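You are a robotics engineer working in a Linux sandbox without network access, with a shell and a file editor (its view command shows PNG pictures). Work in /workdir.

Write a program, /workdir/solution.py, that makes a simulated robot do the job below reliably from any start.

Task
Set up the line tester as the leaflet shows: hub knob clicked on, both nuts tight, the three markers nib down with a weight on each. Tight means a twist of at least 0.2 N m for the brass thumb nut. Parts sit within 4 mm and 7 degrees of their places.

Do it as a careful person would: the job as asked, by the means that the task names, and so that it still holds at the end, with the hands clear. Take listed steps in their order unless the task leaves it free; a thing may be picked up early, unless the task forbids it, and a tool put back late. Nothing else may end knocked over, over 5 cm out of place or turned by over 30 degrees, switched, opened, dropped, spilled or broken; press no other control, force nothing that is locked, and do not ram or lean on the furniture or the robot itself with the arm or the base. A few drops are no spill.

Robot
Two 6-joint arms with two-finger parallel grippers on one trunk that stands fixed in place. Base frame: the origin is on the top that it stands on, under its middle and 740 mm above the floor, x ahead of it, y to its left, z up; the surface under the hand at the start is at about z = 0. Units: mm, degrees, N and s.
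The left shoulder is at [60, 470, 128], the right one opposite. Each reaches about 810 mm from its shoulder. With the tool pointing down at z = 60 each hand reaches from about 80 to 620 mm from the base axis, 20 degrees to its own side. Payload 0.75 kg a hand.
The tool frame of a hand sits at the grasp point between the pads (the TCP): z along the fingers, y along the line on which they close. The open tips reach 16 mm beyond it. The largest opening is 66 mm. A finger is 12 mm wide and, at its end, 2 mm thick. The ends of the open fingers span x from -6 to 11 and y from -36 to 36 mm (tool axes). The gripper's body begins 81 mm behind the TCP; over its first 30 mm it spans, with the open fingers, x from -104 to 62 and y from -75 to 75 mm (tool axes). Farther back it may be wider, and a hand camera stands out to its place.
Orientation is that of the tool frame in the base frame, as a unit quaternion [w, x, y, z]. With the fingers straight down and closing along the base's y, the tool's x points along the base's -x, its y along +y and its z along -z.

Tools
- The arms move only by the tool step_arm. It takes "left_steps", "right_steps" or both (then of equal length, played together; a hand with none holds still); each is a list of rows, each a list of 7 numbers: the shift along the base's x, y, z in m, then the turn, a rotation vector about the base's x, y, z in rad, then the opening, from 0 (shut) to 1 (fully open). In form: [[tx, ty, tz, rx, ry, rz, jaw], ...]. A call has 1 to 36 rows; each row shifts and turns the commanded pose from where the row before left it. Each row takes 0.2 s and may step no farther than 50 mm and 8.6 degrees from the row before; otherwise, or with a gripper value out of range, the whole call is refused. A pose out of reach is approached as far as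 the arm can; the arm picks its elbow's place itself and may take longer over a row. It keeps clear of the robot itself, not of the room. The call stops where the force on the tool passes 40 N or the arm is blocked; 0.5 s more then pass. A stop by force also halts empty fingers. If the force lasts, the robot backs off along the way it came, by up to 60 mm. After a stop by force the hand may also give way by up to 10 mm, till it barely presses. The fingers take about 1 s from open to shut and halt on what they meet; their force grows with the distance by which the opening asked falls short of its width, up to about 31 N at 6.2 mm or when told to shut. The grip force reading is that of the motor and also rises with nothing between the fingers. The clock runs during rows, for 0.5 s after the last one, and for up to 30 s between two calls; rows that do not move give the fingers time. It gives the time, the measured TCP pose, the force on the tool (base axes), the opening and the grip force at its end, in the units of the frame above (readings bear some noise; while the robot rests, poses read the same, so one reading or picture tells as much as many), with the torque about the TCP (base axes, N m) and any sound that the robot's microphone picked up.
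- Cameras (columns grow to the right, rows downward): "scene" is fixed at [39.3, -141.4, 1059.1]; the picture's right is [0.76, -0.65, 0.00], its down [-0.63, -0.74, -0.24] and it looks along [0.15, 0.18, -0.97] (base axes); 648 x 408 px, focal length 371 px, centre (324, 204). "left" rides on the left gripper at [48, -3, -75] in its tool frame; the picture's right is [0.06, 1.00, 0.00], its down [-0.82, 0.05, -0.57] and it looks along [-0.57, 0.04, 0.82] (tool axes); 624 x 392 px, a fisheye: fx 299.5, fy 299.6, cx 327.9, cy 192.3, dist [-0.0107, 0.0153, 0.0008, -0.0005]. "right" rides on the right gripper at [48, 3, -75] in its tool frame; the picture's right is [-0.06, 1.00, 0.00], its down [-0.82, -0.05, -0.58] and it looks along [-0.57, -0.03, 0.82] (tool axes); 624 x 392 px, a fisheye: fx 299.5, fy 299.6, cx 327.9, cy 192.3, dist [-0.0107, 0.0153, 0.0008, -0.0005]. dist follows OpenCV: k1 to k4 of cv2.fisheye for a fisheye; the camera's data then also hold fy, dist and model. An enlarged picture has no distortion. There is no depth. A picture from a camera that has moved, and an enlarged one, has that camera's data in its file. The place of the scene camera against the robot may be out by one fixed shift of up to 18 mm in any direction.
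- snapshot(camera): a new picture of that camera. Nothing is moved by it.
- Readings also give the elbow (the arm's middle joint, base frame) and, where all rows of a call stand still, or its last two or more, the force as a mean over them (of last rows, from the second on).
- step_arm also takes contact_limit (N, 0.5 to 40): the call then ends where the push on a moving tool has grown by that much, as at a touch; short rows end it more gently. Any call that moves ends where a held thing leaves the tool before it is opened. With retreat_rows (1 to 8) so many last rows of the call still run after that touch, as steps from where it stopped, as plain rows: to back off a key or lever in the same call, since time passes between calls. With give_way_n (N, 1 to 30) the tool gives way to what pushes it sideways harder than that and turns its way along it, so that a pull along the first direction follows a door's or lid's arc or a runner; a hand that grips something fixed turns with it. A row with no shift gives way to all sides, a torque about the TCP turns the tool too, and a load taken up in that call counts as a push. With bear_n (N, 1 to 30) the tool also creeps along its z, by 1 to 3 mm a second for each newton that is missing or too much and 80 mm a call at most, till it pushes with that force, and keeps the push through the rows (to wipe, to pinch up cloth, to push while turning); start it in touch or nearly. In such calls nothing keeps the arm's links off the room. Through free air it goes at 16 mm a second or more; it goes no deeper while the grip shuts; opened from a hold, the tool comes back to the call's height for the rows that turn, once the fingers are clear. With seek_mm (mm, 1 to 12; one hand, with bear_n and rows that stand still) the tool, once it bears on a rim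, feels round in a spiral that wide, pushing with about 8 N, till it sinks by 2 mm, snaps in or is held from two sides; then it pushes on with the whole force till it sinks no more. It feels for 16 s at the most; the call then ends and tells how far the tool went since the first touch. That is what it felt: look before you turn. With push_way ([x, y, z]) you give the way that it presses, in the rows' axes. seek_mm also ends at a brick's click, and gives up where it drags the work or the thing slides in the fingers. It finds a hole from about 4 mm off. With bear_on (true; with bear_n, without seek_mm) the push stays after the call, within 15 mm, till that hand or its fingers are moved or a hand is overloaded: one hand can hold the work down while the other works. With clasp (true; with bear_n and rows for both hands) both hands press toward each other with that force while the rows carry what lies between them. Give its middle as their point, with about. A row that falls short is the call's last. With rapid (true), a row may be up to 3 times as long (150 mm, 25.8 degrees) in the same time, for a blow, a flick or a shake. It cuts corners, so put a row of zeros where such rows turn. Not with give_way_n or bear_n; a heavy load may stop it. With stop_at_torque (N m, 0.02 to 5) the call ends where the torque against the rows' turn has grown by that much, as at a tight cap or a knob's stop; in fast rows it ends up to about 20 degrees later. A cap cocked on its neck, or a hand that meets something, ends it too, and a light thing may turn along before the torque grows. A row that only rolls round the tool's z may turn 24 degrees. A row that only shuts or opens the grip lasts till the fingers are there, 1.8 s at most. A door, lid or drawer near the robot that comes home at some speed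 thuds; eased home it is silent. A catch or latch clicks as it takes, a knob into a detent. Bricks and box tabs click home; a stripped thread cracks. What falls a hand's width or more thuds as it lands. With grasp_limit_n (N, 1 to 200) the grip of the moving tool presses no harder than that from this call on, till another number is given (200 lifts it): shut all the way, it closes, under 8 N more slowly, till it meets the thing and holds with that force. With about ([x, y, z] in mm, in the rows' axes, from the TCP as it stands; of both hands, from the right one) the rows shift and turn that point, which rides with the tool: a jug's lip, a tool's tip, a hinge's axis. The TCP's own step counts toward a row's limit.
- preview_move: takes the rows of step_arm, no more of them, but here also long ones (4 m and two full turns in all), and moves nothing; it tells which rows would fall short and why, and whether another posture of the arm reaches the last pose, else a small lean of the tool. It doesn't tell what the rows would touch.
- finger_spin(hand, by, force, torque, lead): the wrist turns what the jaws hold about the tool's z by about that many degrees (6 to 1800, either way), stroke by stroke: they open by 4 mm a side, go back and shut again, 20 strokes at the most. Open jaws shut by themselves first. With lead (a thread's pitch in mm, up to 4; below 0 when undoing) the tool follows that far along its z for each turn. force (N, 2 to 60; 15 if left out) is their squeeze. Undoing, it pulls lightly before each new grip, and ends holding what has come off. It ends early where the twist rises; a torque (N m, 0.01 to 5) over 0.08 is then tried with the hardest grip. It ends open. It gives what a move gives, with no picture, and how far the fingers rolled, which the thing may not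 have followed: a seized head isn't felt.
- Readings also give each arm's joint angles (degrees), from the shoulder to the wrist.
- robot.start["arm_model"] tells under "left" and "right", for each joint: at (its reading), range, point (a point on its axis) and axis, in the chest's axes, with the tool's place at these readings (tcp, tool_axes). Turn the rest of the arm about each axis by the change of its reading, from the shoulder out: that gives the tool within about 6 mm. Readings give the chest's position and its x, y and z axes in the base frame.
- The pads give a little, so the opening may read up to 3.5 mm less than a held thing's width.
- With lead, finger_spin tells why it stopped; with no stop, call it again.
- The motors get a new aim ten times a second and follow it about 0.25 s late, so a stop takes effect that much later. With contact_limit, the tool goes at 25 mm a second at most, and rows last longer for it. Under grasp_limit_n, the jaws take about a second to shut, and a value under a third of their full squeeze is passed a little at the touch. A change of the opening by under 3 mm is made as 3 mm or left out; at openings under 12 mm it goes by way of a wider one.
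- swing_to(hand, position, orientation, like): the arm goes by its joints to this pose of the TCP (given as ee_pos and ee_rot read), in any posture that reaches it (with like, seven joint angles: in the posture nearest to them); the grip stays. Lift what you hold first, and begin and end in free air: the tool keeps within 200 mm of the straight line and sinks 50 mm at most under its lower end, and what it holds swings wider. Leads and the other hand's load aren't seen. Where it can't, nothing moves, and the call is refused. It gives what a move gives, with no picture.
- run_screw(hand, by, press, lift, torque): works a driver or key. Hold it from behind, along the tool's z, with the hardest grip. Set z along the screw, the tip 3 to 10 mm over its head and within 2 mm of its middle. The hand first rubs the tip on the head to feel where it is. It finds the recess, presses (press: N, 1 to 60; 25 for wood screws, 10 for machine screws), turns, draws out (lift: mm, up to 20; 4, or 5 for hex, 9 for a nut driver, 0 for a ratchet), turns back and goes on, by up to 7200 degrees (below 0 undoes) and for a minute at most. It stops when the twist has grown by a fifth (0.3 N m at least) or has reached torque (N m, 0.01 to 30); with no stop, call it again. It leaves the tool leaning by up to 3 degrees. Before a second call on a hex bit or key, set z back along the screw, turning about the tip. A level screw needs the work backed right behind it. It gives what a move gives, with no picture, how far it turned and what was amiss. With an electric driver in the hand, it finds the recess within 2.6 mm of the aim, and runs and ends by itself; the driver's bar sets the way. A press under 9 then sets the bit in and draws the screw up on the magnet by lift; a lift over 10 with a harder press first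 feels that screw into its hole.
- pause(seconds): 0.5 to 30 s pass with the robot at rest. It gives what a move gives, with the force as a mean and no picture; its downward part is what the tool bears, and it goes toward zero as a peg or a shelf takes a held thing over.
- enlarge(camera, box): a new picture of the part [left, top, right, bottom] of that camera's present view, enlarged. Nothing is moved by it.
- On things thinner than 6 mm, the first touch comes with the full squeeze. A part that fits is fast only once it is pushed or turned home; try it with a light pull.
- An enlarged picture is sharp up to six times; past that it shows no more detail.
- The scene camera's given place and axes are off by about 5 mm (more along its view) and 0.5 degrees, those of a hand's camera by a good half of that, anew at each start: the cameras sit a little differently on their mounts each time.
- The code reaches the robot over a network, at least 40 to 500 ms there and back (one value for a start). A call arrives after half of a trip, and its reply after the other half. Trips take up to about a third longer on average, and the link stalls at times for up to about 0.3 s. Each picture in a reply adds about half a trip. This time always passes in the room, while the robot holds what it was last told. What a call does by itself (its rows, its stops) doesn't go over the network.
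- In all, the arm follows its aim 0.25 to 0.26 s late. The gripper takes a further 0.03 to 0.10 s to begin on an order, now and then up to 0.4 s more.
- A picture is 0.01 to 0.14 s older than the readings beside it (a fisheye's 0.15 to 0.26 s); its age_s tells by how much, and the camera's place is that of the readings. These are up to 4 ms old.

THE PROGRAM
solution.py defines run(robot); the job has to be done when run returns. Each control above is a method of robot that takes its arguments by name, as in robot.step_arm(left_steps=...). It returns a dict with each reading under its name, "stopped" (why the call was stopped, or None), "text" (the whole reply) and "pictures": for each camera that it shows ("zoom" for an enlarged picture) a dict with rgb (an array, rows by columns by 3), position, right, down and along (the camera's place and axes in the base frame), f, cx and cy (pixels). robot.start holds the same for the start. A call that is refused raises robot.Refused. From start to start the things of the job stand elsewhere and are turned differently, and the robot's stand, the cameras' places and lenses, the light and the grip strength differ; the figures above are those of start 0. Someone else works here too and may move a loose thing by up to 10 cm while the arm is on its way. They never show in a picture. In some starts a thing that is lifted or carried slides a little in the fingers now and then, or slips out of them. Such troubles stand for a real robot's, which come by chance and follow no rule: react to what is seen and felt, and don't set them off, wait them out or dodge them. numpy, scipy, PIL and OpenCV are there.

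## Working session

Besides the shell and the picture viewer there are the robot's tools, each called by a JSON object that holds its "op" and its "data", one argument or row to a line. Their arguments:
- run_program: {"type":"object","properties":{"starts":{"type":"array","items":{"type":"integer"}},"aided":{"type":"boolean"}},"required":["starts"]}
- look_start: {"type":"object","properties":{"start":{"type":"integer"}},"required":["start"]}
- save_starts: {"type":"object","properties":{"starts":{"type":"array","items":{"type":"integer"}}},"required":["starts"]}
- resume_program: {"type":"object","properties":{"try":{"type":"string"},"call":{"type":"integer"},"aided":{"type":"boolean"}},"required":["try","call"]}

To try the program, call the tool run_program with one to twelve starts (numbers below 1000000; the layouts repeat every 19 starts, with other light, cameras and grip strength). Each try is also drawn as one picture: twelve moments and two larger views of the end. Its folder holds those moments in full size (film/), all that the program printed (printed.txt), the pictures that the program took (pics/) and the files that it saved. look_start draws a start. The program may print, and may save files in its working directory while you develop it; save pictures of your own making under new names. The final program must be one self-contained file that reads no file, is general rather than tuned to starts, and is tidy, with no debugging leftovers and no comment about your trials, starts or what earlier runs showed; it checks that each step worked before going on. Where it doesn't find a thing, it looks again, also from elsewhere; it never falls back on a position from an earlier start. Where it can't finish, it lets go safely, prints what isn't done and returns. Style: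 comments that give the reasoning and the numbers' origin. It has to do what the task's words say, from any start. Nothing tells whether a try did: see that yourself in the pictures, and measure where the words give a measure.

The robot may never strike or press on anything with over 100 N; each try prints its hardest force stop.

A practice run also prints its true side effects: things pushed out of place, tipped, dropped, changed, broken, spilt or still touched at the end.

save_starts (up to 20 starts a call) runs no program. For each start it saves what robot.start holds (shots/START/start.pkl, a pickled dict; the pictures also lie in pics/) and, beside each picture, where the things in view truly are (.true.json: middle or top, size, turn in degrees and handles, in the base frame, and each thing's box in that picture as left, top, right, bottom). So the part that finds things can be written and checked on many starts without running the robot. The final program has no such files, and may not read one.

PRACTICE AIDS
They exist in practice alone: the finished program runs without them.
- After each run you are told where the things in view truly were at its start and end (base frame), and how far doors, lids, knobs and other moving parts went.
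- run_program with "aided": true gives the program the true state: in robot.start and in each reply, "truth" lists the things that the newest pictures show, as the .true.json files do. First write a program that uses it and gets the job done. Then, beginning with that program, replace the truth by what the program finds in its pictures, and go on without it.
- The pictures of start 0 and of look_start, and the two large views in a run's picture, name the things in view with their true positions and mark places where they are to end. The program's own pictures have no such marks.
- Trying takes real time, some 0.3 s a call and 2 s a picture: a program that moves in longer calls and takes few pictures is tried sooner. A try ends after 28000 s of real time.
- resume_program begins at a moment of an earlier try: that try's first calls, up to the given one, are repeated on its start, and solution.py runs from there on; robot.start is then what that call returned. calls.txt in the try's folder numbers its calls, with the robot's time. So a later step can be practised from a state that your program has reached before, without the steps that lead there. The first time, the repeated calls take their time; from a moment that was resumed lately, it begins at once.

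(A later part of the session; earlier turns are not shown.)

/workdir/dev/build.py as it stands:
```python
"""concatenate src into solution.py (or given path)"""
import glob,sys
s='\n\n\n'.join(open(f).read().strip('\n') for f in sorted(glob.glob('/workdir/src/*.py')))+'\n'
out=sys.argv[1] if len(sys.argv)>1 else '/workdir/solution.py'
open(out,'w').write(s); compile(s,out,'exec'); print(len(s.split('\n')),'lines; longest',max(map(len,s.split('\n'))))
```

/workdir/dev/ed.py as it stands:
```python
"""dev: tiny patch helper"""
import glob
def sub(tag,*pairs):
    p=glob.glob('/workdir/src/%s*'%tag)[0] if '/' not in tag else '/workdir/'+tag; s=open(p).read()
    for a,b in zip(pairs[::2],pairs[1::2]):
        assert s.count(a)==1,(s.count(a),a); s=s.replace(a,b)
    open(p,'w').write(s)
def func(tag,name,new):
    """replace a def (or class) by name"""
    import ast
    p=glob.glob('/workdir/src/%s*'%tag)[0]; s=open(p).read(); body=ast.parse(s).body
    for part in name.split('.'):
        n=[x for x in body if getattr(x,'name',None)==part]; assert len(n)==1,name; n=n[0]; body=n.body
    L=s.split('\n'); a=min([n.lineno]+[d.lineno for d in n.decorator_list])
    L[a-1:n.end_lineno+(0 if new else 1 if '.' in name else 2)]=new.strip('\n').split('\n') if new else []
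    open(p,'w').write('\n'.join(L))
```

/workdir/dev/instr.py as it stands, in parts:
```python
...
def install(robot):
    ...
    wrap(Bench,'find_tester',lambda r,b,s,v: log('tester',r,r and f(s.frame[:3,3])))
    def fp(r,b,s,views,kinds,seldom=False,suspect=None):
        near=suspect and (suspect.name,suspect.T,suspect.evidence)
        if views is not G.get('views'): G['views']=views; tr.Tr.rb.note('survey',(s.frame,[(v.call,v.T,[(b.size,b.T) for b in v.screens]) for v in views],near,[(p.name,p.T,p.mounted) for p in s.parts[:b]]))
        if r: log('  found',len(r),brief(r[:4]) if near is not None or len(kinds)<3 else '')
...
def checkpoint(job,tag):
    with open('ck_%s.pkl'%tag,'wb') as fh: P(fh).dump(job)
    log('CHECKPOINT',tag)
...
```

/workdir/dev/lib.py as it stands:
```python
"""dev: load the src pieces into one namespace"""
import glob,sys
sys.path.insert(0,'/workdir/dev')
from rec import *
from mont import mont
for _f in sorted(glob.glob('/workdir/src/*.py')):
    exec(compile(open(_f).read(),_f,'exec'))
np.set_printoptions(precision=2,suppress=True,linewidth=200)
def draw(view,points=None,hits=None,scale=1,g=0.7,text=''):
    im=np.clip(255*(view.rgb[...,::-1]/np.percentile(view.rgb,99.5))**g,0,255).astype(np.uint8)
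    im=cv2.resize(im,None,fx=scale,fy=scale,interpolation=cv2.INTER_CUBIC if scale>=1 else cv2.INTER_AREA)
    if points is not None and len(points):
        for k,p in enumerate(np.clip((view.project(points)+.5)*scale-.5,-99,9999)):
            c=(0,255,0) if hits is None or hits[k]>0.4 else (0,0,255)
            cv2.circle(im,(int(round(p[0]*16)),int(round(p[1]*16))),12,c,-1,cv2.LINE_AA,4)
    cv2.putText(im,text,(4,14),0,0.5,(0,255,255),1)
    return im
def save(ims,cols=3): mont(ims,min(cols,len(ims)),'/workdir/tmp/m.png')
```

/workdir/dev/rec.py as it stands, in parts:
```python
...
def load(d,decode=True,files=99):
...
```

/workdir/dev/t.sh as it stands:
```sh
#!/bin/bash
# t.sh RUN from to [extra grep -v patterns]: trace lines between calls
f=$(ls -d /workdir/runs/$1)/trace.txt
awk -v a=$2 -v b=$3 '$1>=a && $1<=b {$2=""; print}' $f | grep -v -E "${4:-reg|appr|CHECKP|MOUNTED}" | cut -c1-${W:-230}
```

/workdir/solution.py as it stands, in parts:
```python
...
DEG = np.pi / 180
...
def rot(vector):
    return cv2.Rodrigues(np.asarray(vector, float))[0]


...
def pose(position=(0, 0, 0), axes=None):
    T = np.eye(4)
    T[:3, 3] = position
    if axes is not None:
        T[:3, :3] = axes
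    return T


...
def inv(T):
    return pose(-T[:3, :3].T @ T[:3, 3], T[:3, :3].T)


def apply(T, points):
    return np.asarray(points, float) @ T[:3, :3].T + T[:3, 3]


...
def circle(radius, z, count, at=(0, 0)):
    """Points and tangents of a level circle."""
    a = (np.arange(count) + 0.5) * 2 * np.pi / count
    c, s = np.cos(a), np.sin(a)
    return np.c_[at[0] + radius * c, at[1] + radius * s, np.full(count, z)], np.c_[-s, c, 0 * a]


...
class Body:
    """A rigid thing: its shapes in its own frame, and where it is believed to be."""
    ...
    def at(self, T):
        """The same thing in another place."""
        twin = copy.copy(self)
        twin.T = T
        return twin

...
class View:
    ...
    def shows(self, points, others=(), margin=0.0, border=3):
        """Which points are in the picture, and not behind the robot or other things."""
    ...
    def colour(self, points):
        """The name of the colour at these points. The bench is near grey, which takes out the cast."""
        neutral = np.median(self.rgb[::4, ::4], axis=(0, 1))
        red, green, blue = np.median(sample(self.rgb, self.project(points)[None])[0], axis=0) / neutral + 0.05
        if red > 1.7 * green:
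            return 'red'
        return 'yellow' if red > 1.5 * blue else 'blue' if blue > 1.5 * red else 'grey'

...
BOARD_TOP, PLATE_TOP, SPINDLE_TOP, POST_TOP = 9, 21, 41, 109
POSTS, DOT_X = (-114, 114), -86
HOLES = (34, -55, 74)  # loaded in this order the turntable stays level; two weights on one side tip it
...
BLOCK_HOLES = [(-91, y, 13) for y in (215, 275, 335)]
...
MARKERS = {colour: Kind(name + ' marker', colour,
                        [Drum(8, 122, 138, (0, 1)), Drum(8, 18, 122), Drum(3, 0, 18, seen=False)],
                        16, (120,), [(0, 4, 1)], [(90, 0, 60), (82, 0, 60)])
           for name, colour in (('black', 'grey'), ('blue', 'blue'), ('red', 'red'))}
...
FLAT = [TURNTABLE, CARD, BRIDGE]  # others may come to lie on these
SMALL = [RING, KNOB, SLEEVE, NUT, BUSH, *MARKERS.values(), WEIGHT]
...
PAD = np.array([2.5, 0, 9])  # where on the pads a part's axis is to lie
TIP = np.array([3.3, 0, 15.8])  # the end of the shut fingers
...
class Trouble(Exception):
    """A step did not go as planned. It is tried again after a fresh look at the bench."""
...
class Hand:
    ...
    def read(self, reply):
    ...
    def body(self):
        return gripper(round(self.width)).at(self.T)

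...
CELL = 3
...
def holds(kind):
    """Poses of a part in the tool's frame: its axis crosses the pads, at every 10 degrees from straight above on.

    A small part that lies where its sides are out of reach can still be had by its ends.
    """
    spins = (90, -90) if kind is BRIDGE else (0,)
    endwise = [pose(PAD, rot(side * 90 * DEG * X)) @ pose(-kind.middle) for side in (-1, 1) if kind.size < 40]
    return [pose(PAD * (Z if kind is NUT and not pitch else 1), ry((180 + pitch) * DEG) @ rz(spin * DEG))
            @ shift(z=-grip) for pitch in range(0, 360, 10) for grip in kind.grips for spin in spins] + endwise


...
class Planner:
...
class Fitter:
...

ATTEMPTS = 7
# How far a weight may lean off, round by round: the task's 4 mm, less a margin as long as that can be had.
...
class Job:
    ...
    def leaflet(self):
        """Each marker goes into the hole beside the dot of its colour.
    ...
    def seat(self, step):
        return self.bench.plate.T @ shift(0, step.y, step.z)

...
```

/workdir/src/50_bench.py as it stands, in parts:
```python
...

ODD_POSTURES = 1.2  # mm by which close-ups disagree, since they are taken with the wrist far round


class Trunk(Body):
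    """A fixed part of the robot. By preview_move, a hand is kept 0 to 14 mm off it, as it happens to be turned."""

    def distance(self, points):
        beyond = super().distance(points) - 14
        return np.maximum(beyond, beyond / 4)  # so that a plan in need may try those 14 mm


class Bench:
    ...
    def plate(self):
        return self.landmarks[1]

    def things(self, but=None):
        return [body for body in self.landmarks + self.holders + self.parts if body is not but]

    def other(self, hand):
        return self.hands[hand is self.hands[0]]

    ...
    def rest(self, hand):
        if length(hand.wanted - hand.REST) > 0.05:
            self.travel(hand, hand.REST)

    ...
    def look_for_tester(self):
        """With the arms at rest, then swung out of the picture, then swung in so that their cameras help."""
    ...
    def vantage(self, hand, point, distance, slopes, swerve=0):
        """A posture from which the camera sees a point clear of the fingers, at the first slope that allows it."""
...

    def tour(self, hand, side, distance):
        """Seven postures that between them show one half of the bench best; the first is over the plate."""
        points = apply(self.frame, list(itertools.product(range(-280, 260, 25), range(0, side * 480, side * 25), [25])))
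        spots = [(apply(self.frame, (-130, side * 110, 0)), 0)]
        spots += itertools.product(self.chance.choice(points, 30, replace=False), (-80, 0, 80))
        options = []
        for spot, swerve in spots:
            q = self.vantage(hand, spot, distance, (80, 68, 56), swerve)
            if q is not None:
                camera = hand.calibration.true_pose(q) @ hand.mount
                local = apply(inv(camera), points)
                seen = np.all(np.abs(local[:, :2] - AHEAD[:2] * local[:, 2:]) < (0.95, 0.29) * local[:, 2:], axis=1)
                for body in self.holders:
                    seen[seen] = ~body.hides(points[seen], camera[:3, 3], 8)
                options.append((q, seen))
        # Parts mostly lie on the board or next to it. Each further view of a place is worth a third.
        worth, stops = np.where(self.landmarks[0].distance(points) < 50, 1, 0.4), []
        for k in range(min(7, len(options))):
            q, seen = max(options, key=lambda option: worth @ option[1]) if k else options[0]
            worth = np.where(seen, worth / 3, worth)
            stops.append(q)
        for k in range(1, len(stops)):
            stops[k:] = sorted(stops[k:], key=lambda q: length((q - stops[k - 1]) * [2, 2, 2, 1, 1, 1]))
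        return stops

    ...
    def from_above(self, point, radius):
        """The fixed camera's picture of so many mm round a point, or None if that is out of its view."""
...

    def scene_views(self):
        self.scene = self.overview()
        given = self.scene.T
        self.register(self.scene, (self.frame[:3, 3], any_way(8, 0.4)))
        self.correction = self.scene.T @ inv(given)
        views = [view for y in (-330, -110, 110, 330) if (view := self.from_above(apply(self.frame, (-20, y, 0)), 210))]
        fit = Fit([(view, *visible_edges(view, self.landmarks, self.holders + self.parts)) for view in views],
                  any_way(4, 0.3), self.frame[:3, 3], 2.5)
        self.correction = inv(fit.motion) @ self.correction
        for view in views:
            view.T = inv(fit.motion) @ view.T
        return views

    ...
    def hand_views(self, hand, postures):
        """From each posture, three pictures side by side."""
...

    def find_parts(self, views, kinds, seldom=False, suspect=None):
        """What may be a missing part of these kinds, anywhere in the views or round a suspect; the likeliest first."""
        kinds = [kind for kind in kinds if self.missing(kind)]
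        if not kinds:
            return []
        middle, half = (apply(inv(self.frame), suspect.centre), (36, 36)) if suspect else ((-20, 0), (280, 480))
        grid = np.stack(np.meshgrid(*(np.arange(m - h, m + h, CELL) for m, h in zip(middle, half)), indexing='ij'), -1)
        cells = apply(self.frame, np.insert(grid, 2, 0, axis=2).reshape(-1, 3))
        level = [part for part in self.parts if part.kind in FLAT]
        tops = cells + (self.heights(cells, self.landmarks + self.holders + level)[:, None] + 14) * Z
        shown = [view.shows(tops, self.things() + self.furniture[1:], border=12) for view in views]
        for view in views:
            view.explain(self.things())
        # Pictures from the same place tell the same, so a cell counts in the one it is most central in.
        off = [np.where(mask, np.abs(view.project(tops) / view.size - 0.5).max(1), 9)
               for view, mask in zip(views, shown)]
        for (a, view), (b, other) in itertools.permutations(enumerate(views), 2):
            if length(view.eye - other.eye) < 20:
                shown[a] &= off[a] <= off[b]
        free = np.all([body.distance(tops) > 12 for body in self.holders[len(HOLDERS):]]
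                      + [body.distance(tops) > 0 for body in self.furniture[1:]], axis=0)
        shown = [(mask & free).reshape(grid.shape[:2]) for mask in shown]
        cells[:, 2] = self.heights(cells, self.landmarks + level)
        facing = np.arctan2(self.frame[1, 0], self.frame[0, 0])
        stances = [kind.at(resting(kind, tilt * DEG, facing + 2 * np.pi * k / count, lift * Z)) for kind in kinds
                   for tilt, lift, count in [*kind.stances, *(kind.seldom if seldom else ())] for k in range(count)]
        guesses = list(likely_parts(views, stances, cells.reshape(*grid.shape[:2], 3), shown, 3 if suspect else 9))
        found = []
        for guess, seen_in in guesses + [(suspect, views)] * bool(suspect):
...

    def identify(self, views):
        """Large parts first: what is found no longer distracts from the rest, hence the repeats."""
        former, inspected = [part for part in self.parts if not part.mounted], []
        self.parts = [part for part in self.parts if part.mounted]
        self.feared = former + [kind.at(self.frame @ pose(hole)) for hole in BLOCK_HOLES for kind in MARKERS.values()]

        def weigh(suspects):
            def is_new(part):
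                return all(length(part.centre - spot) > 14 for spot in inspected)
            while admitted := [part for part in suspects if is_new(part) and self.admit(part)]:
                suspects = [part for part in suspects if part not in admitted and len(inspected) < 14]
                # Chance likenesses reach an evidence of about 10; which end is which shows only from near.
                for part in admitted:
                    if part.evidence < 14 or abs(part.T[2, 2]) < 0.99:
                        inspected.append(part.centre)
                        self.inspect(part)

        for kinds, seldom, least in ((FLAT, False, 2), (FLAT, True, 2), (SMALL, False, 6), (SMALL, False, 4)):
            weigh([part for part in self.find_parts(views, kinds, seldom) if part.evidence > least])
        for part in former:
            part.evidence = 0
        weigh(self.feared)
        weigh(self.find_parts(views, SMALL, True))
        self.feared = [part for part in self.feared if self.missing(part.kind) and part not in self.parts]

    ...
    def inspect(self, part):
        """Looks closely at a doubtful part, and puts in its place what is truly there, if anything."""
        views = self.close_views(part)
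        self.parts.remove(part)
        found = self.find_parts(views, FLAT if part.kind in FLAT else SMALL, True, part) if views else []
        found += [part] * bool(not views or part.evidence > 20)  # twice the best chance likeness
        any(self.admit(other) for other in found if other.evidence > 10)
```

```bash
cd /workdir && grep -h " cpu " runs/02[37]_*/trace.txt; cat > /tmp/e.py <<'E'
from ed import *
sub('50','''ODD_POSTURES = 1.2  # mm by which close-ups disagree, since they are taken with the wrist far round
''','''ODD_POSTURES = 1.2  # mm by which close-ups disagree, since they are taken with the wrist far round
# Where parts are looked for, as the middle and half the size in the tester's frame: the board with
# 100 mm round it, and all that the arms reach, back to the mast.
NEAR, FAR = ((-20, 0), (280, 480)), ((-75, 0), (335, 600))
''','''    def tour(self, hand, side, distance):
        """Seven postures that between them show one half of the bench best; the first is over the plate."""
        points = apply(self.frame, list(itertools.product(range(-280, 260, 25), range(0, side * 480, side * 25), [25])))
''','''    def tour(self, hand, side, area):
        """Seven postures that between them show one half of an area best; the first is over the plate."""
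        (x, _), (deep, wide) = area
        rows, columns = range(x - deep + 20, x + deep, 25), range(0, side * wide, side * 25)
        points = apply(self.frame, list(itertools.product(rows, columns, [25])))
''','''self.vantage(hand, spot, distance, (80, 68, 56), swerve)''','''self.vantage(hand, spot, 335, (80, 68, 56), swerve)''',
'''        # Parts mostly lie on the board or next to it. Each further view of a place is worth a third.
        worth, stops = np.where(self.landmarks[0].distance(points) < 50, 1, 0.4), []
''','''        # Parts mostly lie on the board or next to it, unless they have been missed there.
        # Each further view of a place is worth a third.
        worth, stops = np.where(self.landmarks[0].distance(points) < 50, 1 if area is NEAR else 0.1, 0.4), []
''','''    def scene_views(self):''','''    def scene_views(self, area):''',
'''        views = [view for y in (-330, -110, 110, 330) if (view := self.from_above(apply(self.frame, (-20, y, 0)), 210))]
''','''        rows, last = ([-20], 330) if area is NEAR else ([-280, -20, 180], 550)
        spots = apply(self.frame, list(itertools.product(rows, range(-last, last + 1, 220), [0])))
        views = [view for spot in spots if (view := self.from_above(spot, 210))]
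''','''    def find_parts(self, views, kinds, seldom=False, suspect=None):
        """What may be a missing part of these kinds, anywhere in the views or round a suspect; the likeliest first."""
''','''    def find_parts(self, views, kinds, area, seldom=False, suspect=None):
        """What may be a missing part of these kinds in an area, the likeliest first. A suspect is fitted as well."""
''','''        middle, half = (apply(inv(self.frame), suspect.centre), (36, 36)) if suspect else ((-20, 0), (280, 480))
        grid = np.stack(np.meshgrid(*(np.arange(m - h, m + h, CELL) for m, h in zip(middle, half)), indexing='ij'), -1)
''','''        grid = np.stack(np.meshgrid(*(np.arange(m - h, m + h, CELL) for m, h in zip(*area)), indexing='ij'), -1)
''','''+ [body.distance(tops) > 0 for body in self.furniture[1:]], axis=0)''','''+ [Body.distance(body, tops) > 0 for body in self.furniture[1:]], axis=0)''',
'''        found = self.find_parts(views, FLAT if part.kind in FLAT else SMALL, True, part) if views else []
''','''        area = apply(inv(self.frame), part.centre), (36, 36)
        found = self.find_parts(views, FLAT if part.kind in FLAT else SMALL, area, True, part) if views else []
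''')
func('50','Bench.survey','''    def look_round(self, area):
        """Pictures of an area from all three cameras. The dots on the base plate are read from them, too."""
        views = []
        for hand, side in zip(self.hands, (-1, 1)):
            self.rest(self.other(hand))
            views += self.hand_views(hand, self.tour(hand, side, area))
        self.rest(self.hands[1])
        views += self.scene_views(area)
        for view, y in itertools.product(views, HOLES):
            dot = apply(self.plate.T, circle(2, PLATE_TOP + 0.5, 8, (DOT_X, y))[0])
            if view.shows(dot, self.things(), 1).all():
                self.dots[y, view.colour(dot)] += 1
        return views

    def survey(self):
        """Finds all loose parts anew. If one is missing, the search is widened."""
        views = self.look_round(NEAR)
        self.feared = [part.kind.at(part.T) for part in self.parts if not part.mounted]
        self.feared += [kind.at(self.frame @ pose(hole)) for hole in BLOCK_HOLES for kind in MARKERS.values()]
        self.parts = [part for part in self.parts if part.mounted]
        self.identify(views, NEAR)
        views.clear()  # they take 300 MB
        if any(map(self.missing, FLAT + SMALL)):
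            self.identify(self.look_round(FAR), FAR)
''')
sub('50','''    def identify(self, views):''','''    def identify(self, views, area):''','''        former, inspected = [part for part in self.parts if not part.mounted], []
        self.parts = [part for part in self.parts if part.mounted]
        self.feared = former + [kind.at(self.frame @ pose(hole)) for hole in BLOCK_HOLES for kind in MARKERS.values()]
''','''        inspected = []
''','''self.find_parts(views, kinds, seldom) if''','''self.find_parts(views, kinds, area, seldom) if''','''        for part in former:
            part.evidence = 0
''','','''weigh(self.find_parts(views, SMALL, True))''','''weigh(self.find_parts(views, SMALL, area, True))''')
sub('80','ATTEMPTS = 7','ATTEMPTS = 8')
E
dev/py /tmp/e.py; sed -i 's/def fp(r,b,s,views,kinds,seldom=False,suspect=None)/def fp(r,b,s,views,kinds,area,seldom=False,suspect=None)/; s/wrap(Bench,.identify.,lambda r,b,s,v:/wrap(Bench,"identify",lambda r,b,s,v,a:/' dev/instr.py; dev/py dev/build.py tmp/built.py; sed -n '/def look_round/,/def close_views/p' src/50_bench.py | tail -32
cat > dev/late.py <<'E'
"""resume a plain run: the first NDONE steps are taken as done"""
import sys; sys.path.insert(0,'/workdir/dev')
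import instr, lib
def run(robot):
    def begin(s):
        B=s.bench; B.look_for_tester()
        for y,c in zip(lib.HOLES,('blue','red','grey')): B.dots[y,c]+=1
        s.steps=s.leaflet()
        for st in s.steps[:NDONE]:
            st.part=st.kind.at(s.seat(st)); st.part.mounted=True; B.parts.append(st.part)
        B.survey(); instr.checkpoint(s,str(NDONE))
    rb=instr.install(robot); lib.Job.begin=begin; lib.run(rb)
E
sed 's/NDONE/17/g' dev/late.py > solution.py
```

```text
1150 3359  cpu 252.381083307 MB 777
 915 2481  cpu 164.682275753 MB 777
 770 2197  cpu 102.395943597 MB 539
 768 2149  cpu 100.052421858 MB 539
 841 2378  cpu 169.161249552 MB 539
1043 2900  cpu 201.771049224 MB 777
 787 2371  cpu 117.894257377 MB 539
 811 2530  cpu 112.69823468 MB 539
2367 lines; longest 120
        """Finds all loose parts anew. If one is missing, the search is widened."""
        views = self.look_round(NEAR)
        self.feared = [part.kind.at(part.T) for part in self.parts if not part.mounted]
        self.feared += [kind.at(self.frame @ pose(hole)) for hole in BLOCK_HOLES for kind in MARKERS.values()]
        self.parts = [part for part in self.parts if part.mounted]
        self.identify(views, NEAR)
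        views.clear()  # they take 300 MB
        if any(map(self.missing, FLAT + SMALL)):
            self.identify(self.look_round(FAR), FAR)

    def identify(self, views, area):
        """Large parts first: what is found no longer distracts from the rest, hence the repeats."""
        inspected = []

        def weigh(suspects):
            def is_new(part):
                return all(length(part.centre - spot) > 14 for spot in inspected)
            while admitted := [part for part in suspects if is_new(part) and self.admit(part)]:
                suspects = [part for part in suspects if part not in admitted and len(inspected) < 14]
                # Chance likenesses reach an evidence of about 10; which end is which shows only from near.
                for part in admitted:
                    if part.evidence < 14 or abs(part.T[2, 2]) < 0.99:
                        inspected.append(part.centre)
                        self.inspect(part)

        for kinds, seldom, least in ((FLAT, False, 2), (FLAT, True, 2), (SMALL, False, 6), (SMALL, False, 4)):
            weigh([part for part in self.find_parts(views, kinds, area, seldom) if part.evidence > least])
        weigh(self.feared)
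        weigh(self.find_parts(views, SMALL, area, True))
        self.feared = [part for part in self.feared if self.missing(part.kind) and part not in self.parts]

    def close_views(self, part):
```

{"op": "resume_program", "data": {
  "try": "028_start38",
  "call": 767,
  "aided": true
}}

```text
start 38: the program crashed; ended at 1576 s after 0 calls; force stops 0; side effects: none; picture: runs/029_start38/film.png
truly, at the start (base frame, mm): bearing ring middle [334.0, -381.0, 13.0], turned -11.0 degrees; black turntable middle [401.0, 240.0, 24.0], turned -90.0 degrees; round test card middle [409.0, -300.0, 40.0], turned -90.0 degrees; spacer sleeve middle [273.0, 135.0, 38.0], turned 64.0 degrees; spacer sleeve middle [396.0, -194.0, 38.0], turned -177.0 degrees; yellow bridge middle [209.0, -30.0, 25.0], turned -90.0 degrees; guide bush middle [265.0, -323.0, 23.0], turned 3.0 degrees; black sample marker middle [268.0, 245.0, 82.0], turned -90.0 degrees; steel weight middle [203.0, 284.0, 20.0], turned -105.0 degrees; guide bush middle [302.0, -216.0, 23.0], turned 174.0 degrees; blue sample marker middle [268.0, 186.0, 82.0], turned -90.0 degrees; steel weight middle [151.0, 343.0, 12.0], turned -88.0 degrees; guide bush middle [242.0, -267.0, 23.0], turned -123.0 degrees; red sample marker middle [268.0, 305.0, 82.0], turned -90.0 degrees; steel weight middle [260.0, 362.0, 13.0], turned 178.0 degrees; red hub knob middle [224.0, -372.0, 21.0], turned -117.0 degrees
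truly, at the end (base frame, mm): black turntable middle [358.0, -30.0, 44.0], turned 91.0 degrees; round test card middle [358.0, -30.0, 38.0], turned -83.0 degrees; spacer sleeve middle [358.0, 84.0, 50.0], turned -58.0 degrees; spacer sleeve middle [358.0, -144.0, 50.0], turned -133.0 degrees; yellow bridge middle [358.0, -29.0, 85.0], turned -90.0 degrees; guide bush middle [359.0, 45.0, 93.0], turned -133.0 degrees; black sample marker middle [359.0, 45.0, 108.0], turned 105.0 degrees; steel weight middle [357.0, 5.0, 173.0], turned 105.0 degrees; guide bush middle [358.0, 4.0, 93.0], turned -7.0 degrees; blue sample marker middle [358.0, 4.0, 108.0], turned 104.0 degrees; steel weight middle [59.0, 341.0, 13.0], turned 95.0 degrees; guide bush middle [358.0, -85.0, 93.0], turned -138.0 degrees; red sample marker middle [359.0, -85.0, 108.0], turned -177.0 degrees; steel weight middle [360.0, -85.0, 173.0], turned 53.0 degrees; red hub knob middle [358.0, -30.0, 51.0], turned 137.0 degrees; brass thumb nut middle [357.0, -144.0, 98.0], turned -84.0 degrees
Traceback (most recent call last):
  File "solution.py", line 12, in run
    rb=instr.install(robot); lib.Job.begin=begin; lib.run(rb)
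                                                  ~~~~~~~^^^^
  File "/workdir/src/80_run.py", line 189, in run
    job = Job(robot)
  File "/workdir/src/80_run.py", line 39, in __init__
    self.bench = Bench(robot)
                 ~~~~~^^^^^^^
  File "/workdir/dev/mytrace.py", line 13, in w
    r=fn(*a,**k)
  File "/workdir/src/50_bench.py", line 22, in __init__
    self.hands = [Hand(robot, side) for side in ('right', 'left')]
                  ~~~~^^^^^^^^^^^^^
  File "/workdir/src/45_hand.py", line 78, in __init__
    picture = robot.start['pictures'][side]
              ~~~~~~~~~~~~~~~~~~~~~~~^^^^^^
KeyError: 'right'
```

```bash
cd /workdir && python3 - <<'E'
s=open('dev/late.py').read()
s=s.replace("    rb=instr.install","    robot.start['pictures']={c:robot.snapshot(camera=c)['pictures'][c] for c in ('left','right')}\n    robot.start.setdefault('arm_model',lib.pickle.load(open('/workdir/shots/0/start.pkl','rb'))['arm_model'])\n    rb=instr.install")
open('dev/late.py','w').write(s)
E
sed 's/NDONE/17/g' dev/late.py > solution.py
```

```text
(no output)
```

{"op": "resume_program", "data": {
  "try": "028_start38",
  "call": 767,
  "aided": true
}}

```text
start 38: the program ran to its end; ended at 1896 s after 174 calls; force stops 0; side effects: none; picture: runs/030_start38/film.png
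truly, at the start (base frame, mm): bearing ring middle [334.0, -381.0, 13.0], turned -11.0 degrees; black turntable middle [401.0, 240.0, 24.0], turned -90.0 degrees; round test card middle [409.0, -300.0, 40.0], turned -90.0 degrees; spacer sleeve middle [273.0, 135.0, 38.0], turned 64.0 degrees; spacer sleeve middle [396.0, -194.0, 38.0], turned -177.0 degrees; yellow bridge middle [209.0, -30.0, 25.0], turned -90.0 degrees; guide bush middle [265.0, -323.0, 23.0], turned 3.0 degrees; black sample marker middle [268.0, 245.0, 82.0], turned -90.0 degrees; steel weight middle [203.0, 284.0, 20.0], turned -105.0 degrees; guide bush middle [302.0, -216.0, 23.0], turned 174.0 degrees; blue sample marker middle [268.0, 186.0, 82.0], turned -90.0 degrees; steel weight middle [151.0, 343.0, 12.0], turned -88.0 degrees; guide bush middle [242.0, -267.0, 23.0], turned -123.0 degrees; red sample marker middle [268.0, 305.0, 82.0], turned -90.0 degrees; steel weight middle [260.0, 362.0, 13.0], turned 178.0 degrees; red hub knob middle [224.0, -372.0, 21.0], turned -117.0 degrees
truly, at the end (base frame, mm): black turntable middle [358.0, -30.0, 44.0], turned 91.0 degrees; round test card middle [358.0, -30.0, 38.0], turned -83.0 degrees; spacer sleeve middle [358.0, 84.0, 50.0], turned -58.0 degrees; spacer sleeve middle [358.0, -144.0, 50.0], turned -133.0 degrees; yellow bridge middle [358.0, -29.0, 85.0], turned -90.0 degrees; guide bush middle [359.0, 45.0, 93.0], turned -133.0 degrees; black sample marker middle [359.0, 45.0, 108.0], turned 105.0 degrees; steel weight middle [357.0, 5.0, 173.0], turned 105.0 degrees; guide bush middle [358.0, 4.0, 93.0], turned -7.0 degrees; blue sample marker middle [358.0, 4.0, 108.0], turned 104.0 degrees; steel weight middle [360.0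, 46.0, 173.0], turned 99.0 degrees; guide bush middle [359.0, -85.0, 93.0], turned -138.0 degrees; red sample marker middle [359.0, -85.0, 108.0], turned -177.0 degrees; steel weight middle [360.0, -85.0, 173.0], turned 53.0 degrees; red hub knob middle [358.0, -30.0, 51.0], turned 137.0 degrees; brass thumb nut middle [357.0, -144.0, 98.0], turned -84.0 degrees
The line tester is set up.
```

```bash
cd /workdir && W=170 dev/t.sh 030_start38 85 180 "reg|CHECKP|MOUNTED" | head -75
```

```text
92  found 5
92  inspect weig [-299,368,12] t91 e22
103  found 6 weig [-298,368,12] t91 e39; weig [-297,368,12] t91 e39; weig [-300,394,12] t88 e3; weig [-312,367,12] t89 e0
103  PARTS weig [-298,368,12] t91 e39 | missing []
103  STEP 18 weight
103  leg weight cost 22.3 left alpha 90 tool tilt 15 via [-136.8 151.3 21.1] t90
106  measure 0.46/88 moved [-0.5 0.3 -1.4] weight rig[-298.0 368.1 10.9] t91.1 (err[2.0 -2.9 -2.1] true t90)
107  appr [-1.2 0.1 0.3 0.2 -0.1 0.0]
108  glide [-1.0 0.3 0.6 0.1 -0.1 -0.0] F [0.0 -1.0 3.6]
109  jaw 0 20.9 27.9
110  glide [-0.6 0.5 0.9 -0.1 0.2 0.1] F [0.7 -0.6 -5.8]
111  hold 0.55/87 w 20.9 moved [0.1 0.8 -0.8] [0.4 0.5 -0.6] weight rig[-297.5 367.7 46.8] t90.6 (err[1.5 -3.3 -1.2] true t90)
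114  hold 0.54/86 w 20.2 moved [1.3 -0.3 0.7] [0.2 -0.1 0.4] weight rig[-133.3 134.4 40.1] t90.0 (err[1.7 -1.6 2.1] true t91)
115  appr [-0.2 0.8 1.8 0.2 -0.0 -0.0]
116  glide [0.5 -0.7 5.2 -0.1 -0.2 -0.0] F [-0.3 1.4 15.4]
116  put tool tilt 1 q [-67 16 108 2 56 -20]
117  jaw 30.5 30.0 0.0
118  glide [0.0 0.6 -0.7 0.4 -0.1 0.1] F [-0.7 -0.7 -4.8]
119  measure 0.50/87 moved [3.1 -1.5 -1.0] weight rig[-140.3 141.8 22.3] t90.2 (err[2.7 -1.2 0.3] true t90)
119  leg weight cost 8.6 left alpha 60 tool tilt 30 seat
122  measure 0.54/128 moved [-0.9 6.1 1.9] weight rig[-141.2 148.0 23.4] t89.4 (err[1.8 5.0 1.4] true t90)
123  appr [0.5 0.1 1.5 0.1 0.2 0.2]
124  glide [-0.8 -0.5 2.3 -0.1 -0.3 -0.1] F [-0.4 -0.5 3.0]
125  appr [0.4 -0.3 1.0 -0.3 -0.1 0.1]
126  jaw 0 24.0 28.1
127  glide [-0.9 -0.1 -2.4 0.7 0.2 -0.3] F [0.6 -1.8 -5.7]
128  hold 0.85/143 w 24.0 moved [-0.4 0.1 -0.3] [0.1 0.2 0.1] weight rig[-142.2 148.4 55.5] t89.7 (err[1.8 4.4 1.5] true t90)
132  hold 0.84/144 w 24.0 moved [0.1 -0.0 -0.1] [0.1 0.2 0.1] weight rig[0.2 58.5 205.9] t0.2 (err[2.2 3.5 -2.1] true t0)
133  measure 0.82/71 moved [1.5 5.3 -3.3] black marker rig[1.5 79.3 104.2] t1.0 (err[1.5 4.3 -3.8] true t179)
134  appr [-0.4 0.2 -0.5 -0.1 0.4 0.2]
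135  appr [0.2 0.1 0.8 0.1 0.0 -0.2]
136  glide [0.4 -0.2 -1.4 0.3 0.1 0.1] F [1.7 0.4 3.2]
137  glide [0.5 -0.4 -0.2 0.2 0.2 0.1] F [1.9 -0.4 3.9]
137  lower True [0.5 -0.4 -3.3] calls 2
137  put tool tilt 60 q [-39 12 105 -72 45 -80]
138  jaw 35 35.0 0.1
139  glide [-0.7 -0.1 -3.2 0.2 0.2 0.1] F [0.6 -1.8 -5.1]
140  measure 0.69/143 moved [0.8 1.1 0.6] weight rig[2.8 80.0 171.2] t0.3 (err[1.8 4.0 -1.8] true t1)
142  plate 0.92/274 [-0.1 0.0 -0.1]
151  confirm True 35 weight rig[-0.8 34.8 172.5] t0.9 (err[1.2 -0.2 -0.5] true t1)
151  LEAN True [-0.7 0.7 0.3] | [358 -29 85] t0 [357 5 173] t1 [360 46 173] t1 [360 -85 173] t1
161  confirm True 35 weight rig[2.1 -54.8 172.8] t1.2 (err[1.1 0.2 -0.2] true t1)
161  LEAN True [1.8 0.2 0.6] | [358 -29 85] t0 [357 5 173] t1 [360 46 173] t1 [360 -85 173] t1
171  confirm True 24 weight rig[1.3 75.4 172.8] t1.5 (err[0.3 -0.6 -0.2] true t1)
171  LEAN True [1.3 1.1 0.5] | [358 -29 85] t0 [357 5 173] t1 [360 46 173] t1 [360 -85 173] t1
171  REVIEW [True, True, True]
```

{"op": "resume_program", "data": {
  "try": "028_start38",
  "call": 973,
  "aided": true
}}

```text
start 38: the program ran to its end; ended at 2179 s after 148 calls; force stops 1, the hardest at 43 N; side effects: none; picture: runs/031_start38/film.png
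truly, at the start (base frame, mm): bearing ring middle [334.0, -381.0, 13.0], turned -11.0 degrees; black turntable middle [401.0, 240.0, 24.0], turned -90.0 degrees; round test card middle [409.0, -300.0, 40.0], turned -90.0 degrees; spacer sleeve middle [273.0, 135.0, 38.0], turned 64.0 degrees; spacer sleeve middle [396.0, -194.0, 38.0], turned -177.0 degrees; yellow bridge middle [209.0, -30.0, 25.0], turned -90.0 degrees; guide bush middle [265.0, -323.0, 23.0], turned 3.0 degrees; black sample marker middle [268.0, 245.0, 82.0], turned -90.0 degrees; steel weight middle [203.0, 284.0, 20.0], turned -105.0 degrees; guide bush middle [302.0, -216.0, 23.0], turned 174.0 degrees; blue sample marker middle [268.0, 186.0, 82.0], turned -90.0 degrees; steel weight middle [151.0, 343.0, 12.0], turned -88.0 degrees; guide bush middle [242.0, -267.0, 23.0], turned -123.0 degrees; red sample marker middle [268.0, 305.0, 82.0], turned -90.0 degrees; steel weight middle [260.0, 362.0, 13.0], turned 178.0 degrees; red hub knob middle [224.0, -372.0, 21.0], turned -117.0 degrees
truly, at the end (base frame, mm): black turntable middle [358.0, -30.0, 44.0], turned 91.0 degrees; round test card middle [358.0, -30.0, 38.0], turned -83.0 degrees; spacer sleeve middle [358.0, 84.0, 50.0], turned -58.0 degrees; spacer sleeve middle [358.0, -144.0, 50.0], turned -133.0 degrees; yellow bridge middle [358.0, -29.0, 85.0], turned -90.0 degrees; guide bush middle [359.0, 45.0, 93.0], turned -133.0 degrees; black sample marker middle [358.0, 46.0, 108.0], turned 105.0 degrees; steel weight middle [357.0, 5.0, 173.0], turned 105.0 degrees; guide bush middle [358.0, 4.0, 93.0], turned -7.0 degrees; blue sample marker middle [358.0, 4.0, 108.0], turned 104.0 degrees; steel weight middle [357.0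, 48.0, 173.0], turned -53.0 degrees; guide bush middle [358.0, -85.0, 93.0], turned -138.0 degrees; red sample marker middle [359.0, -85.0, 108.0], turned -177.0 degrees; steel weight middle [360.0, -85.0, 173.0], turned 53.0 degrees; red hub knob middle [358.0, -30.0, 51.0], turned 137.0 degrees; brass thumb nut middle [357.0, -144.0, 98.0], turned -84.0 degrees
The line tester is set up.
```

```bash
cd /workdir && W=190 dev/t.sh 031_start38 80 125 "reg|CHECKP|MOUNTED|appr|glide|jaw" | head -30
```

```text
92  found 12
92  PARTS weig [-45,445,10] t0 e15 | missing []
92  STEP 18 weight
92  leg weight cost 6.2 left alpha 10 tool tilt 10 seat
95  measure 0.44/132 moved [0.8 -0.9 1.0] weight rig[-43.8 444.4 11.2] t0.1 (err[0.2 -1.6 0.2] true t0)
100  hold 0.40/132 w 24.0 moved [-0.4 0.1 -0.2] [-0.1 0.2 -0.0] weight rig[-43.9 444.7 47.5] t0.2 (err[0.1 -1.3 0.5] true t0)
104  hold 0.64/141 w 24.0 moved [-0.1 0.0 0.1] [-0.1 0.1 -0.0] weight rig[-1.2 98.7 206.2] t0.3 (err[2.8 0.7 -0.8] true t0)
105  measure 0.96/56 moved [1.7 4.2 -1.6] black marker rig[1.7 78.2 105.9] t1.1 (err[1.7 3.2 -2.1] true t179)
110  lower True [0.1 -0.5 -2.1] calls 2
110  put tool tilt 10 q [ -53 26 63 -5 83 -141]
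113  measure 0.58/128 moved [-0.1 0.6 0.0] weight rig[1.6 78.3 172.3] t0.7 (err[3.6 0.3 -0.7] true t2)
116  plate 0.92/274 [-0.1 0.0 -0.1]
125  confirm True 37 weight rig[-0.5 34.9 172.3] t0.8 (err[1.5 -0.1 -0.7] true t1)
125  LEAN True [-0.4 0.8 0.1] | [358 -29 85] t0 [357 5 173] t1 [357 48 173] t2 [360 -85 173] t1
```

```bash
cd /workdir && cat > /tmp/e.py <<'E'
from ed import *
sub('60','''    A small part that lies where its sides are out of reach can still be had by its ends.
''','''    A small part that lies where its sides are out of reach can still be had by its ends; the
    fingertips then go past its hole, to 2.5 mm from its far side.
''','''    endwise = [pose(PAD, rot(side * 90 * DEG * X)) @ pose(-kind.middle) for side in (-1, 1) if kind.size < 40]
''','''    deep = np.r_[PAD[:2], TIP[2] + 2.5 - kind.width / 2]
    endwise = [pose(deep, rot(side * 90 * DEG * X)) @ pose(-kind.middle) for side in (-1, 1) if kind.size < 40]
''')
E
dev/py /tmp/e.py; sed 's/NDONE/17/g' dev/late.py > solution.py; cat >> solution.py <<'E'
fs,lg=lib.Planner.free_spots,lib.Fitter.let_go
lib.Planner.free_spots=lambda s,p,w: lib.np.array([[15.,230,0]])
def let_go(s,h,*a):
    p=h.part; lg(s,h,*a); lib.Planner.free_spots,lib.Fitter.let_go=fs,lg
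    s.bench.parts.remove(p); raise lib.Trouble('forgotten')
lib.Fitter.let_go=let_go
E
```

```text
(no output)
```

{"op": "resume_program", "data": {
  "try": "028_start38",
  "call": 767,
  "aided": true
}}

```text
start 38: the program ran to its end; ended at 2435 s after 503 calls; force stops 1, the hardest at 48 N; side effects: none; picture: runs/032_start38/film.png
truly, at the start (base frame, mm): bearing ring middle [334.0, -381.0, 13.0], turned -11.0 degrees; black turntable middle [401.0, 240.0, 24.0], turned -90.0 degrees; round test card middle [409.0, -300.0, 40.0], turned -90.0 degrees; spacer sleeve middle [273.0, 135.0, 38.0], turned 64.0 degrees; spacer sleeve middle [396.0, -194.0, 38.0], turned -177.0 degrees; yellow bridge middle [209.0, -30.0, 25.0], turned -90.0 degrees; guide bush middle [265.0, -323.0, 23.0], turned 3.0 degrees; black sample marker middle [268.0, 245.0, 82.0], turned -90.0 degrees; steel weight middle [203.0, 284.0, 20.0], turned -105.0 degrees; guide bush middle [302.0, -216.0, 23.0], turned 174.0 degrees; blue sample marker middle [268.0, 186.0, 82.0], turned -90.0 degrees; steel weight middle [151.0, 343.0, 12.0], turned -88.0 degrees; guide bush middle [242.0, -267.0, 23.0], turned -123.0 degrees; red sample marker middle [268.0, 305.0, 82.0], turned -90.0 degrees; steel weight middle [260.0, 362.0, 13.0], turned 178.0 degrees; red hub knob middle [224.0, -372.0, 21.0], turned -117.0 degrees
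truly, at the end (base frame, mm): black turntable middle [358.0, -30.0, 44.0], turned 91.0 degrees; round test card middle [358.0, -30.0, 38.0], turned -83.0 degrees; spacer sleeve middle [358.0, 84.0, 50.0], turned -58.0 degrees; spacer sleeve middle [358.0, -144.0, 50.0], turned -133.0 degrees; yellow bridge middle [358.0, -29.0, 85.0], turned -90.0 degrees; guide bush middle [359.0, 44.0, 93.0], turned -133.0 degrees; black sample marker middle [358.0, 45.0, 108.0], turned 105.0 degrees; steel weight middle [357.0, 5.0, 173.0], turned 105.0 degrees; guide bush middle [358.0, 4.0, 93.0], turned -7.0 degrees; blue sample marker middle [358.0, 4.0, 108.0], turned 104.0 degrees; steel weight middle [358.0, 45.0, 173.0], turned 93.0 degrees; guide bush middle [358.0, -85.0, 93.0], turned -138.0 degrees; red sample marker middle [359.0, -85.0, 108.0], turned -177.0 degrees; steel weight middle [360.0, -85.0, 173.0], turned 53.0 degrees; red hub knob middle [358.0, -30.0, 51.0], turned 137.0 degrees; brass thumb nut middle [357.0, -144.0, 98.0], turned -84.0 degrees
Trouble: the left arm stopped: stopped in row 5 (left hand): the force on the tool passed its limit at 48 N (the readings are from after the stop); the commanded pose is now the measured one.
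Trouble: forgotten.
The line tester is set up.
```

```bash
cd /workdir && W=190 dev/t.sh 032_start38 80 525 "reg|CHECKP|MOUNTED|appr|glide|jaw|confirm" | head -50; tail -1 runs/032_start38/trace.txt
```

```text
92  found 5
92  inspect weig [-299,368,12] t91 e22
103  found 9 weig [-298,368,12] t91 e40; weig [-298,368,12] t91 e40; weig [-300,389,12] t92 e0; weig [-312,366,12] t90 e-1
103  PARTS weig [-298,368,12] t91 e40 | missing []
103  STEP 18 weight
103  leg weight cost 24.6 left alpha 90 tool tilt 30 via [-326.9 271.6 12.1] t90
106  measure 0.60/74 moved [-7.6 0.5 0.2] weight rig[-305.4 368.2 12.5] t90.5 (err[-5.4 -2.8 -0.5] true t90)
109  TEXT step_arm stopped in row 5 (left hand): the force on the tool passed its limit at 48 N (the readings are from after the stop); the commanded pose is now the measured one
109  TROUBLE the left arm stopped: stopped in row 5 (left hand): the force on the tool passed its limit at 48 N (the readings are from after the stop); the commanded pose is now the measured
109  RECOVER
114  plate 0.93/275 [-0.1 -0.0 -0.1]
194  found 12
194  inspect weig [-298,368,12] t91 e21
205  found 6 weig [-299,366,12] t91 e42; weig [-299,366,12] t91 e42; weig [-312,365,12] t89 e3; weig [-300,366,12] t91 e-5
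205  PARTS weig [-299,366,12] t91 e42 | missing []
205  STEP 18 weight
205  leg weight cost 26.7 left alpha 90 tool tilt 15 via [-326.9 271.6 12.1] t90
208  measure 0.47/90 moved [0.4 0.9 -1.3] weight rig[-298.2 366.8 11.0] t91.1 (err[1.8 -3.2 -2.0] true t90)
213  hold 0.58/96 w 21.1 moved [0.5 0.3 -2.1] [0.1 0.3 -0.3] weight rig[-298.0 368.0 46.7] t90.7 (err[2.0 -3.0 0.7] true t91)
216  hold 0.50/95 w 21.1 moved [0.1 0.0 -0.0] [-0.0 0.1 0.0] weight rig[-335.8 257.4 30.5] t90.0 (err[2.2 -2.6 1.5] true t90)
218  put tool tilt 1 q [-101 -7 143 1 43 -8]
221  measure 0.45/88 moved [0.2 0.1 -0.1] weight rig[-337.8 270.5 12.9] t90.0 (err[2.2 -3.5 -0.1] true t90)
221  TROUBLE forgotten
221  RECOVER
225  plate 0.93/274 [-0.0 -0.0 -0.1]
234  LEAN False [2.8 -7.4 -3.1] | [358 -29 85] t0 [357 5 173] t1 [360 -85 173] t1
313  found 3
313  found 3
313  found 3
313  inspect weig [155,218,12] t90 e-2
323  inspect weig [-65,313,21] t91 e-6
335  inspect weig [-63,223,21] t88 e-6
344  PARTS | missing ['weight']
438  found 20
438  inspect weig [-338,272,12] t90 e26
448  found 4 weig [-339,271,12] t90 e57; weig [-339,271,12] t90 e56; weig [-340,272,12] t90 e-1; weig [-340,272,12] t90 e-1
448  PARTS weig [-339,271,12] t90 e57 | missing []
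448  STEP 18 weight
448  leg weight cost 8.6 left alpha 60 tool tilt 30 seat
451  measure 0.64/131 moved [2.0 1.4 2.2] weight rig[-337.1 272.6 14.3] t89.5 (err[2.9 -1.4 1.3] true t90)
457  hold 0.67/143 w 24.0 moved [0.1 0.2 -0.6] [0.4 1.0 0.6] weight rig[-337.8 273.2 51.2] t88.2 (err[3.2 -1.8 2.2] true t89)
461  hold 0.86/142 w 24.0 moved [-0.2 -0.0 0.2] [0.0 0.3 0.0] weight rig[-2.5 56.9 207.6] t0.6 (err[0.5 -0.1 -0.4] true t0)
462  measure 0.79/74 moved [0.8 0.8 -2.4] black marker rig[0.8 74.8 105.1] t1.1 (err[0.8 -0.2 -2.9] true t179)
466  lower True [-1.1 -0.6 -1.9] calls 2
466  put tool tilt 59 q [-37 18 94 -65 61 -79]
469  measure 0.70/142 moved [-0.1 0.6 0.7] weight rig[-0.5 74.8 172.9] t0.6 (err[0.5 -0.2 -0.1] true t1)
471  plate 0.92/274 [-0.0 -0.1 -0.1]
480  LEAN True [-0.5 0.8 0.2] | [358 -29 85] t0 [357 5 173] t1 [358 45 173] t1 [360 -85 173] t1
490  LEAN True [1.7 0.2 0.7] | [358 -29 85] t0 [357 5 173] t1 [358 45 173] t1 [360 -85 173] t1
500  LEAN True [-0.9 0.4 0.8] | [358 -29 85] t0 [357 5 173] t1 [358 45 173] t1 [360 -85 173] t1
 500  826  REVIEW [True, True, True]
```

```bash
cd /workdir && cat dev/fits.py | head -30; dev/py dev/crop.py 032_start38 0.5 1.3 106 208 221 2>&1 | tail -3; cat dev/crop.py
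```

```text
"""fits.py RUNDIR cols scale call... : pictures (with logged fits) -> tmp/m.png"""
import sys; sys.path.insert(0,'/workdir/dev')
from lib import *
import os; os.system('rm -f /workdir/tmp/m.png'); d=sys.argv[1]; d=d if '/' in d else glob.glob('/workdir/runs/'+d+'*')[0]
L=load(d,False); calls=[e for e in L if e[0]!='note']; fits={e[2][0]:e[2] for e in L if e[0]=='note' and e[1]=='fit'}; ims=[]
for c in map(int,sys.argv[4:]):
    while not calls[c][2]['pictures']: c-=1
    v=View(dec(list(calls[c][2]['pictures'].values())[0])); p=h=None
    if c in fits and len(fits[c][2]):
        _,v.T,p,t,tag=fits[c][:5]; h=Fit([(v,p,t)],any_way(.001,.0001),v.eye,.8).hits
    ims.append(draw(v,p,h,scale=float(sys.argv[3]),text=str(c)))
save(ims,int(sys.argv[2]))
"""crop.py RUN frac scale call... : centre crops -> tmp/m.png"""
import sys; sys.path.insert(0,'/workdir/dev')
from lib import *
d=glob.glob('/workdir/runs/'+sys.argv[1])[0]; calls=[e for e in load(d,False) if e[0]!='note']; ims=[]
for c in map(int,sys.argv[4:]):
    while not calls[c][2]['pictures']: c-=1
    v=View(dec(list(calls[c][2]['pictures'].values())[0])); h,w=v.rgb.shape[:2]; a=int(h*(1-float(sys.argv[2]))/2); b=int(w*(1-float(sys.argv[2]))/2); v.rgb=v.rgb[a:h-a,b:w-b]
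    ims.append(draw(v,scale=float(sys.argv[3]),text=str(c)))
save(ims,4 if len(ims)!=6 else 3)
```

View /workdir/tmp/m.png

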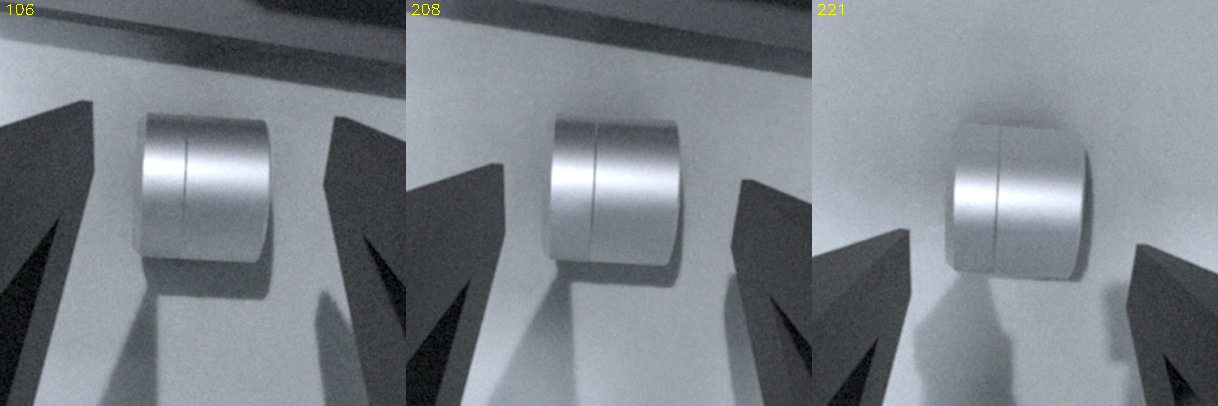

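```bash
cd /workdir && cat dev/dims.py; dev/py dev/fits.py 032_start38 2 2.5 106 208; python3 -c "
import cv2,numpy as np
im=cv2.imread('tmp/m.png'); h=im.shape[0]; w=im.shape[1]//2
cv2.imwrite('tmp/m.png',np.hstack([im[h//2-230:h//2+230,k*w+w//2-300:k*w+w//2+250] for k in (0,1)]))"
```

```text
"""fit a kind's dimensions over logged close-ups"""
import sys; sys.path.insert(0,'/workdir/dev')
from lib import *
def kabsch(kind,view,p):
    """recover the logged pose from the logged edge points"""
    from scipy.optimize import least_squares
    best=None
    for ax in (Z,-Z,X,-X,Y,-Y):
        T0=pose(p.mean(0),align(Z,ax))@pose(-kind.middle)
        r=least_squares(lambda m: kind.at(twist(m*[1,1,1,.05,.05,.05],p.mean(0))@T0).distance(p),np.zeros(6),loss='soft_l1',f_scale=.3)
        if best is None or r.cost<best[0]: best=(r.cost,twist(r.x*[1,1,1,.05,.05,.05],p.mean(0))@T0)
    return best[1]
def cases(kind,run,cs):
    L=load('/workdir/runs/'+run,False); calls=[e for e in L if e[0]!='note']; fits={e[2][0]:e[2] for e in L if e[0]=='note' and e[1]=='fit'}; out=[]
    for c in cs:
        v=View(dec(calls[c][2]['pictures']['zoom'])); v.T=fits[c][1]; out.append([v,fits[c][5] if len(fits[c])>5 else kabsch(kind,v,fits[c][2])])
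    return out
def score(make,x,cs,keep=False):
    k=Kind('x','grey',make(*x),1,(),()); s=[]
    for c in cs:
        p=k.at(c[1]); fit=fit_part(p,[c[0]],[],any_way(4,4),3); s.append(fit.share)
        if keep: c[1]=p.T
    return np.array(s)
def tune(make,x,cs,steps=(.5,.25)):
    x=np.array(x,float); score(make,x,cs,True); best=score(make,x,cs,True); print(x,best)
    for st in steps:
      for rep in range(2):
        for i in range(len(x)):
            for d in (st,-st):
                y=x.copy(); y[i]+=d; s=score(make,y,cs)
                if s.mean()>best.mean()+.002: x=y; best=score(make,x,cs,True); break
      print(x,best)
    return x
```

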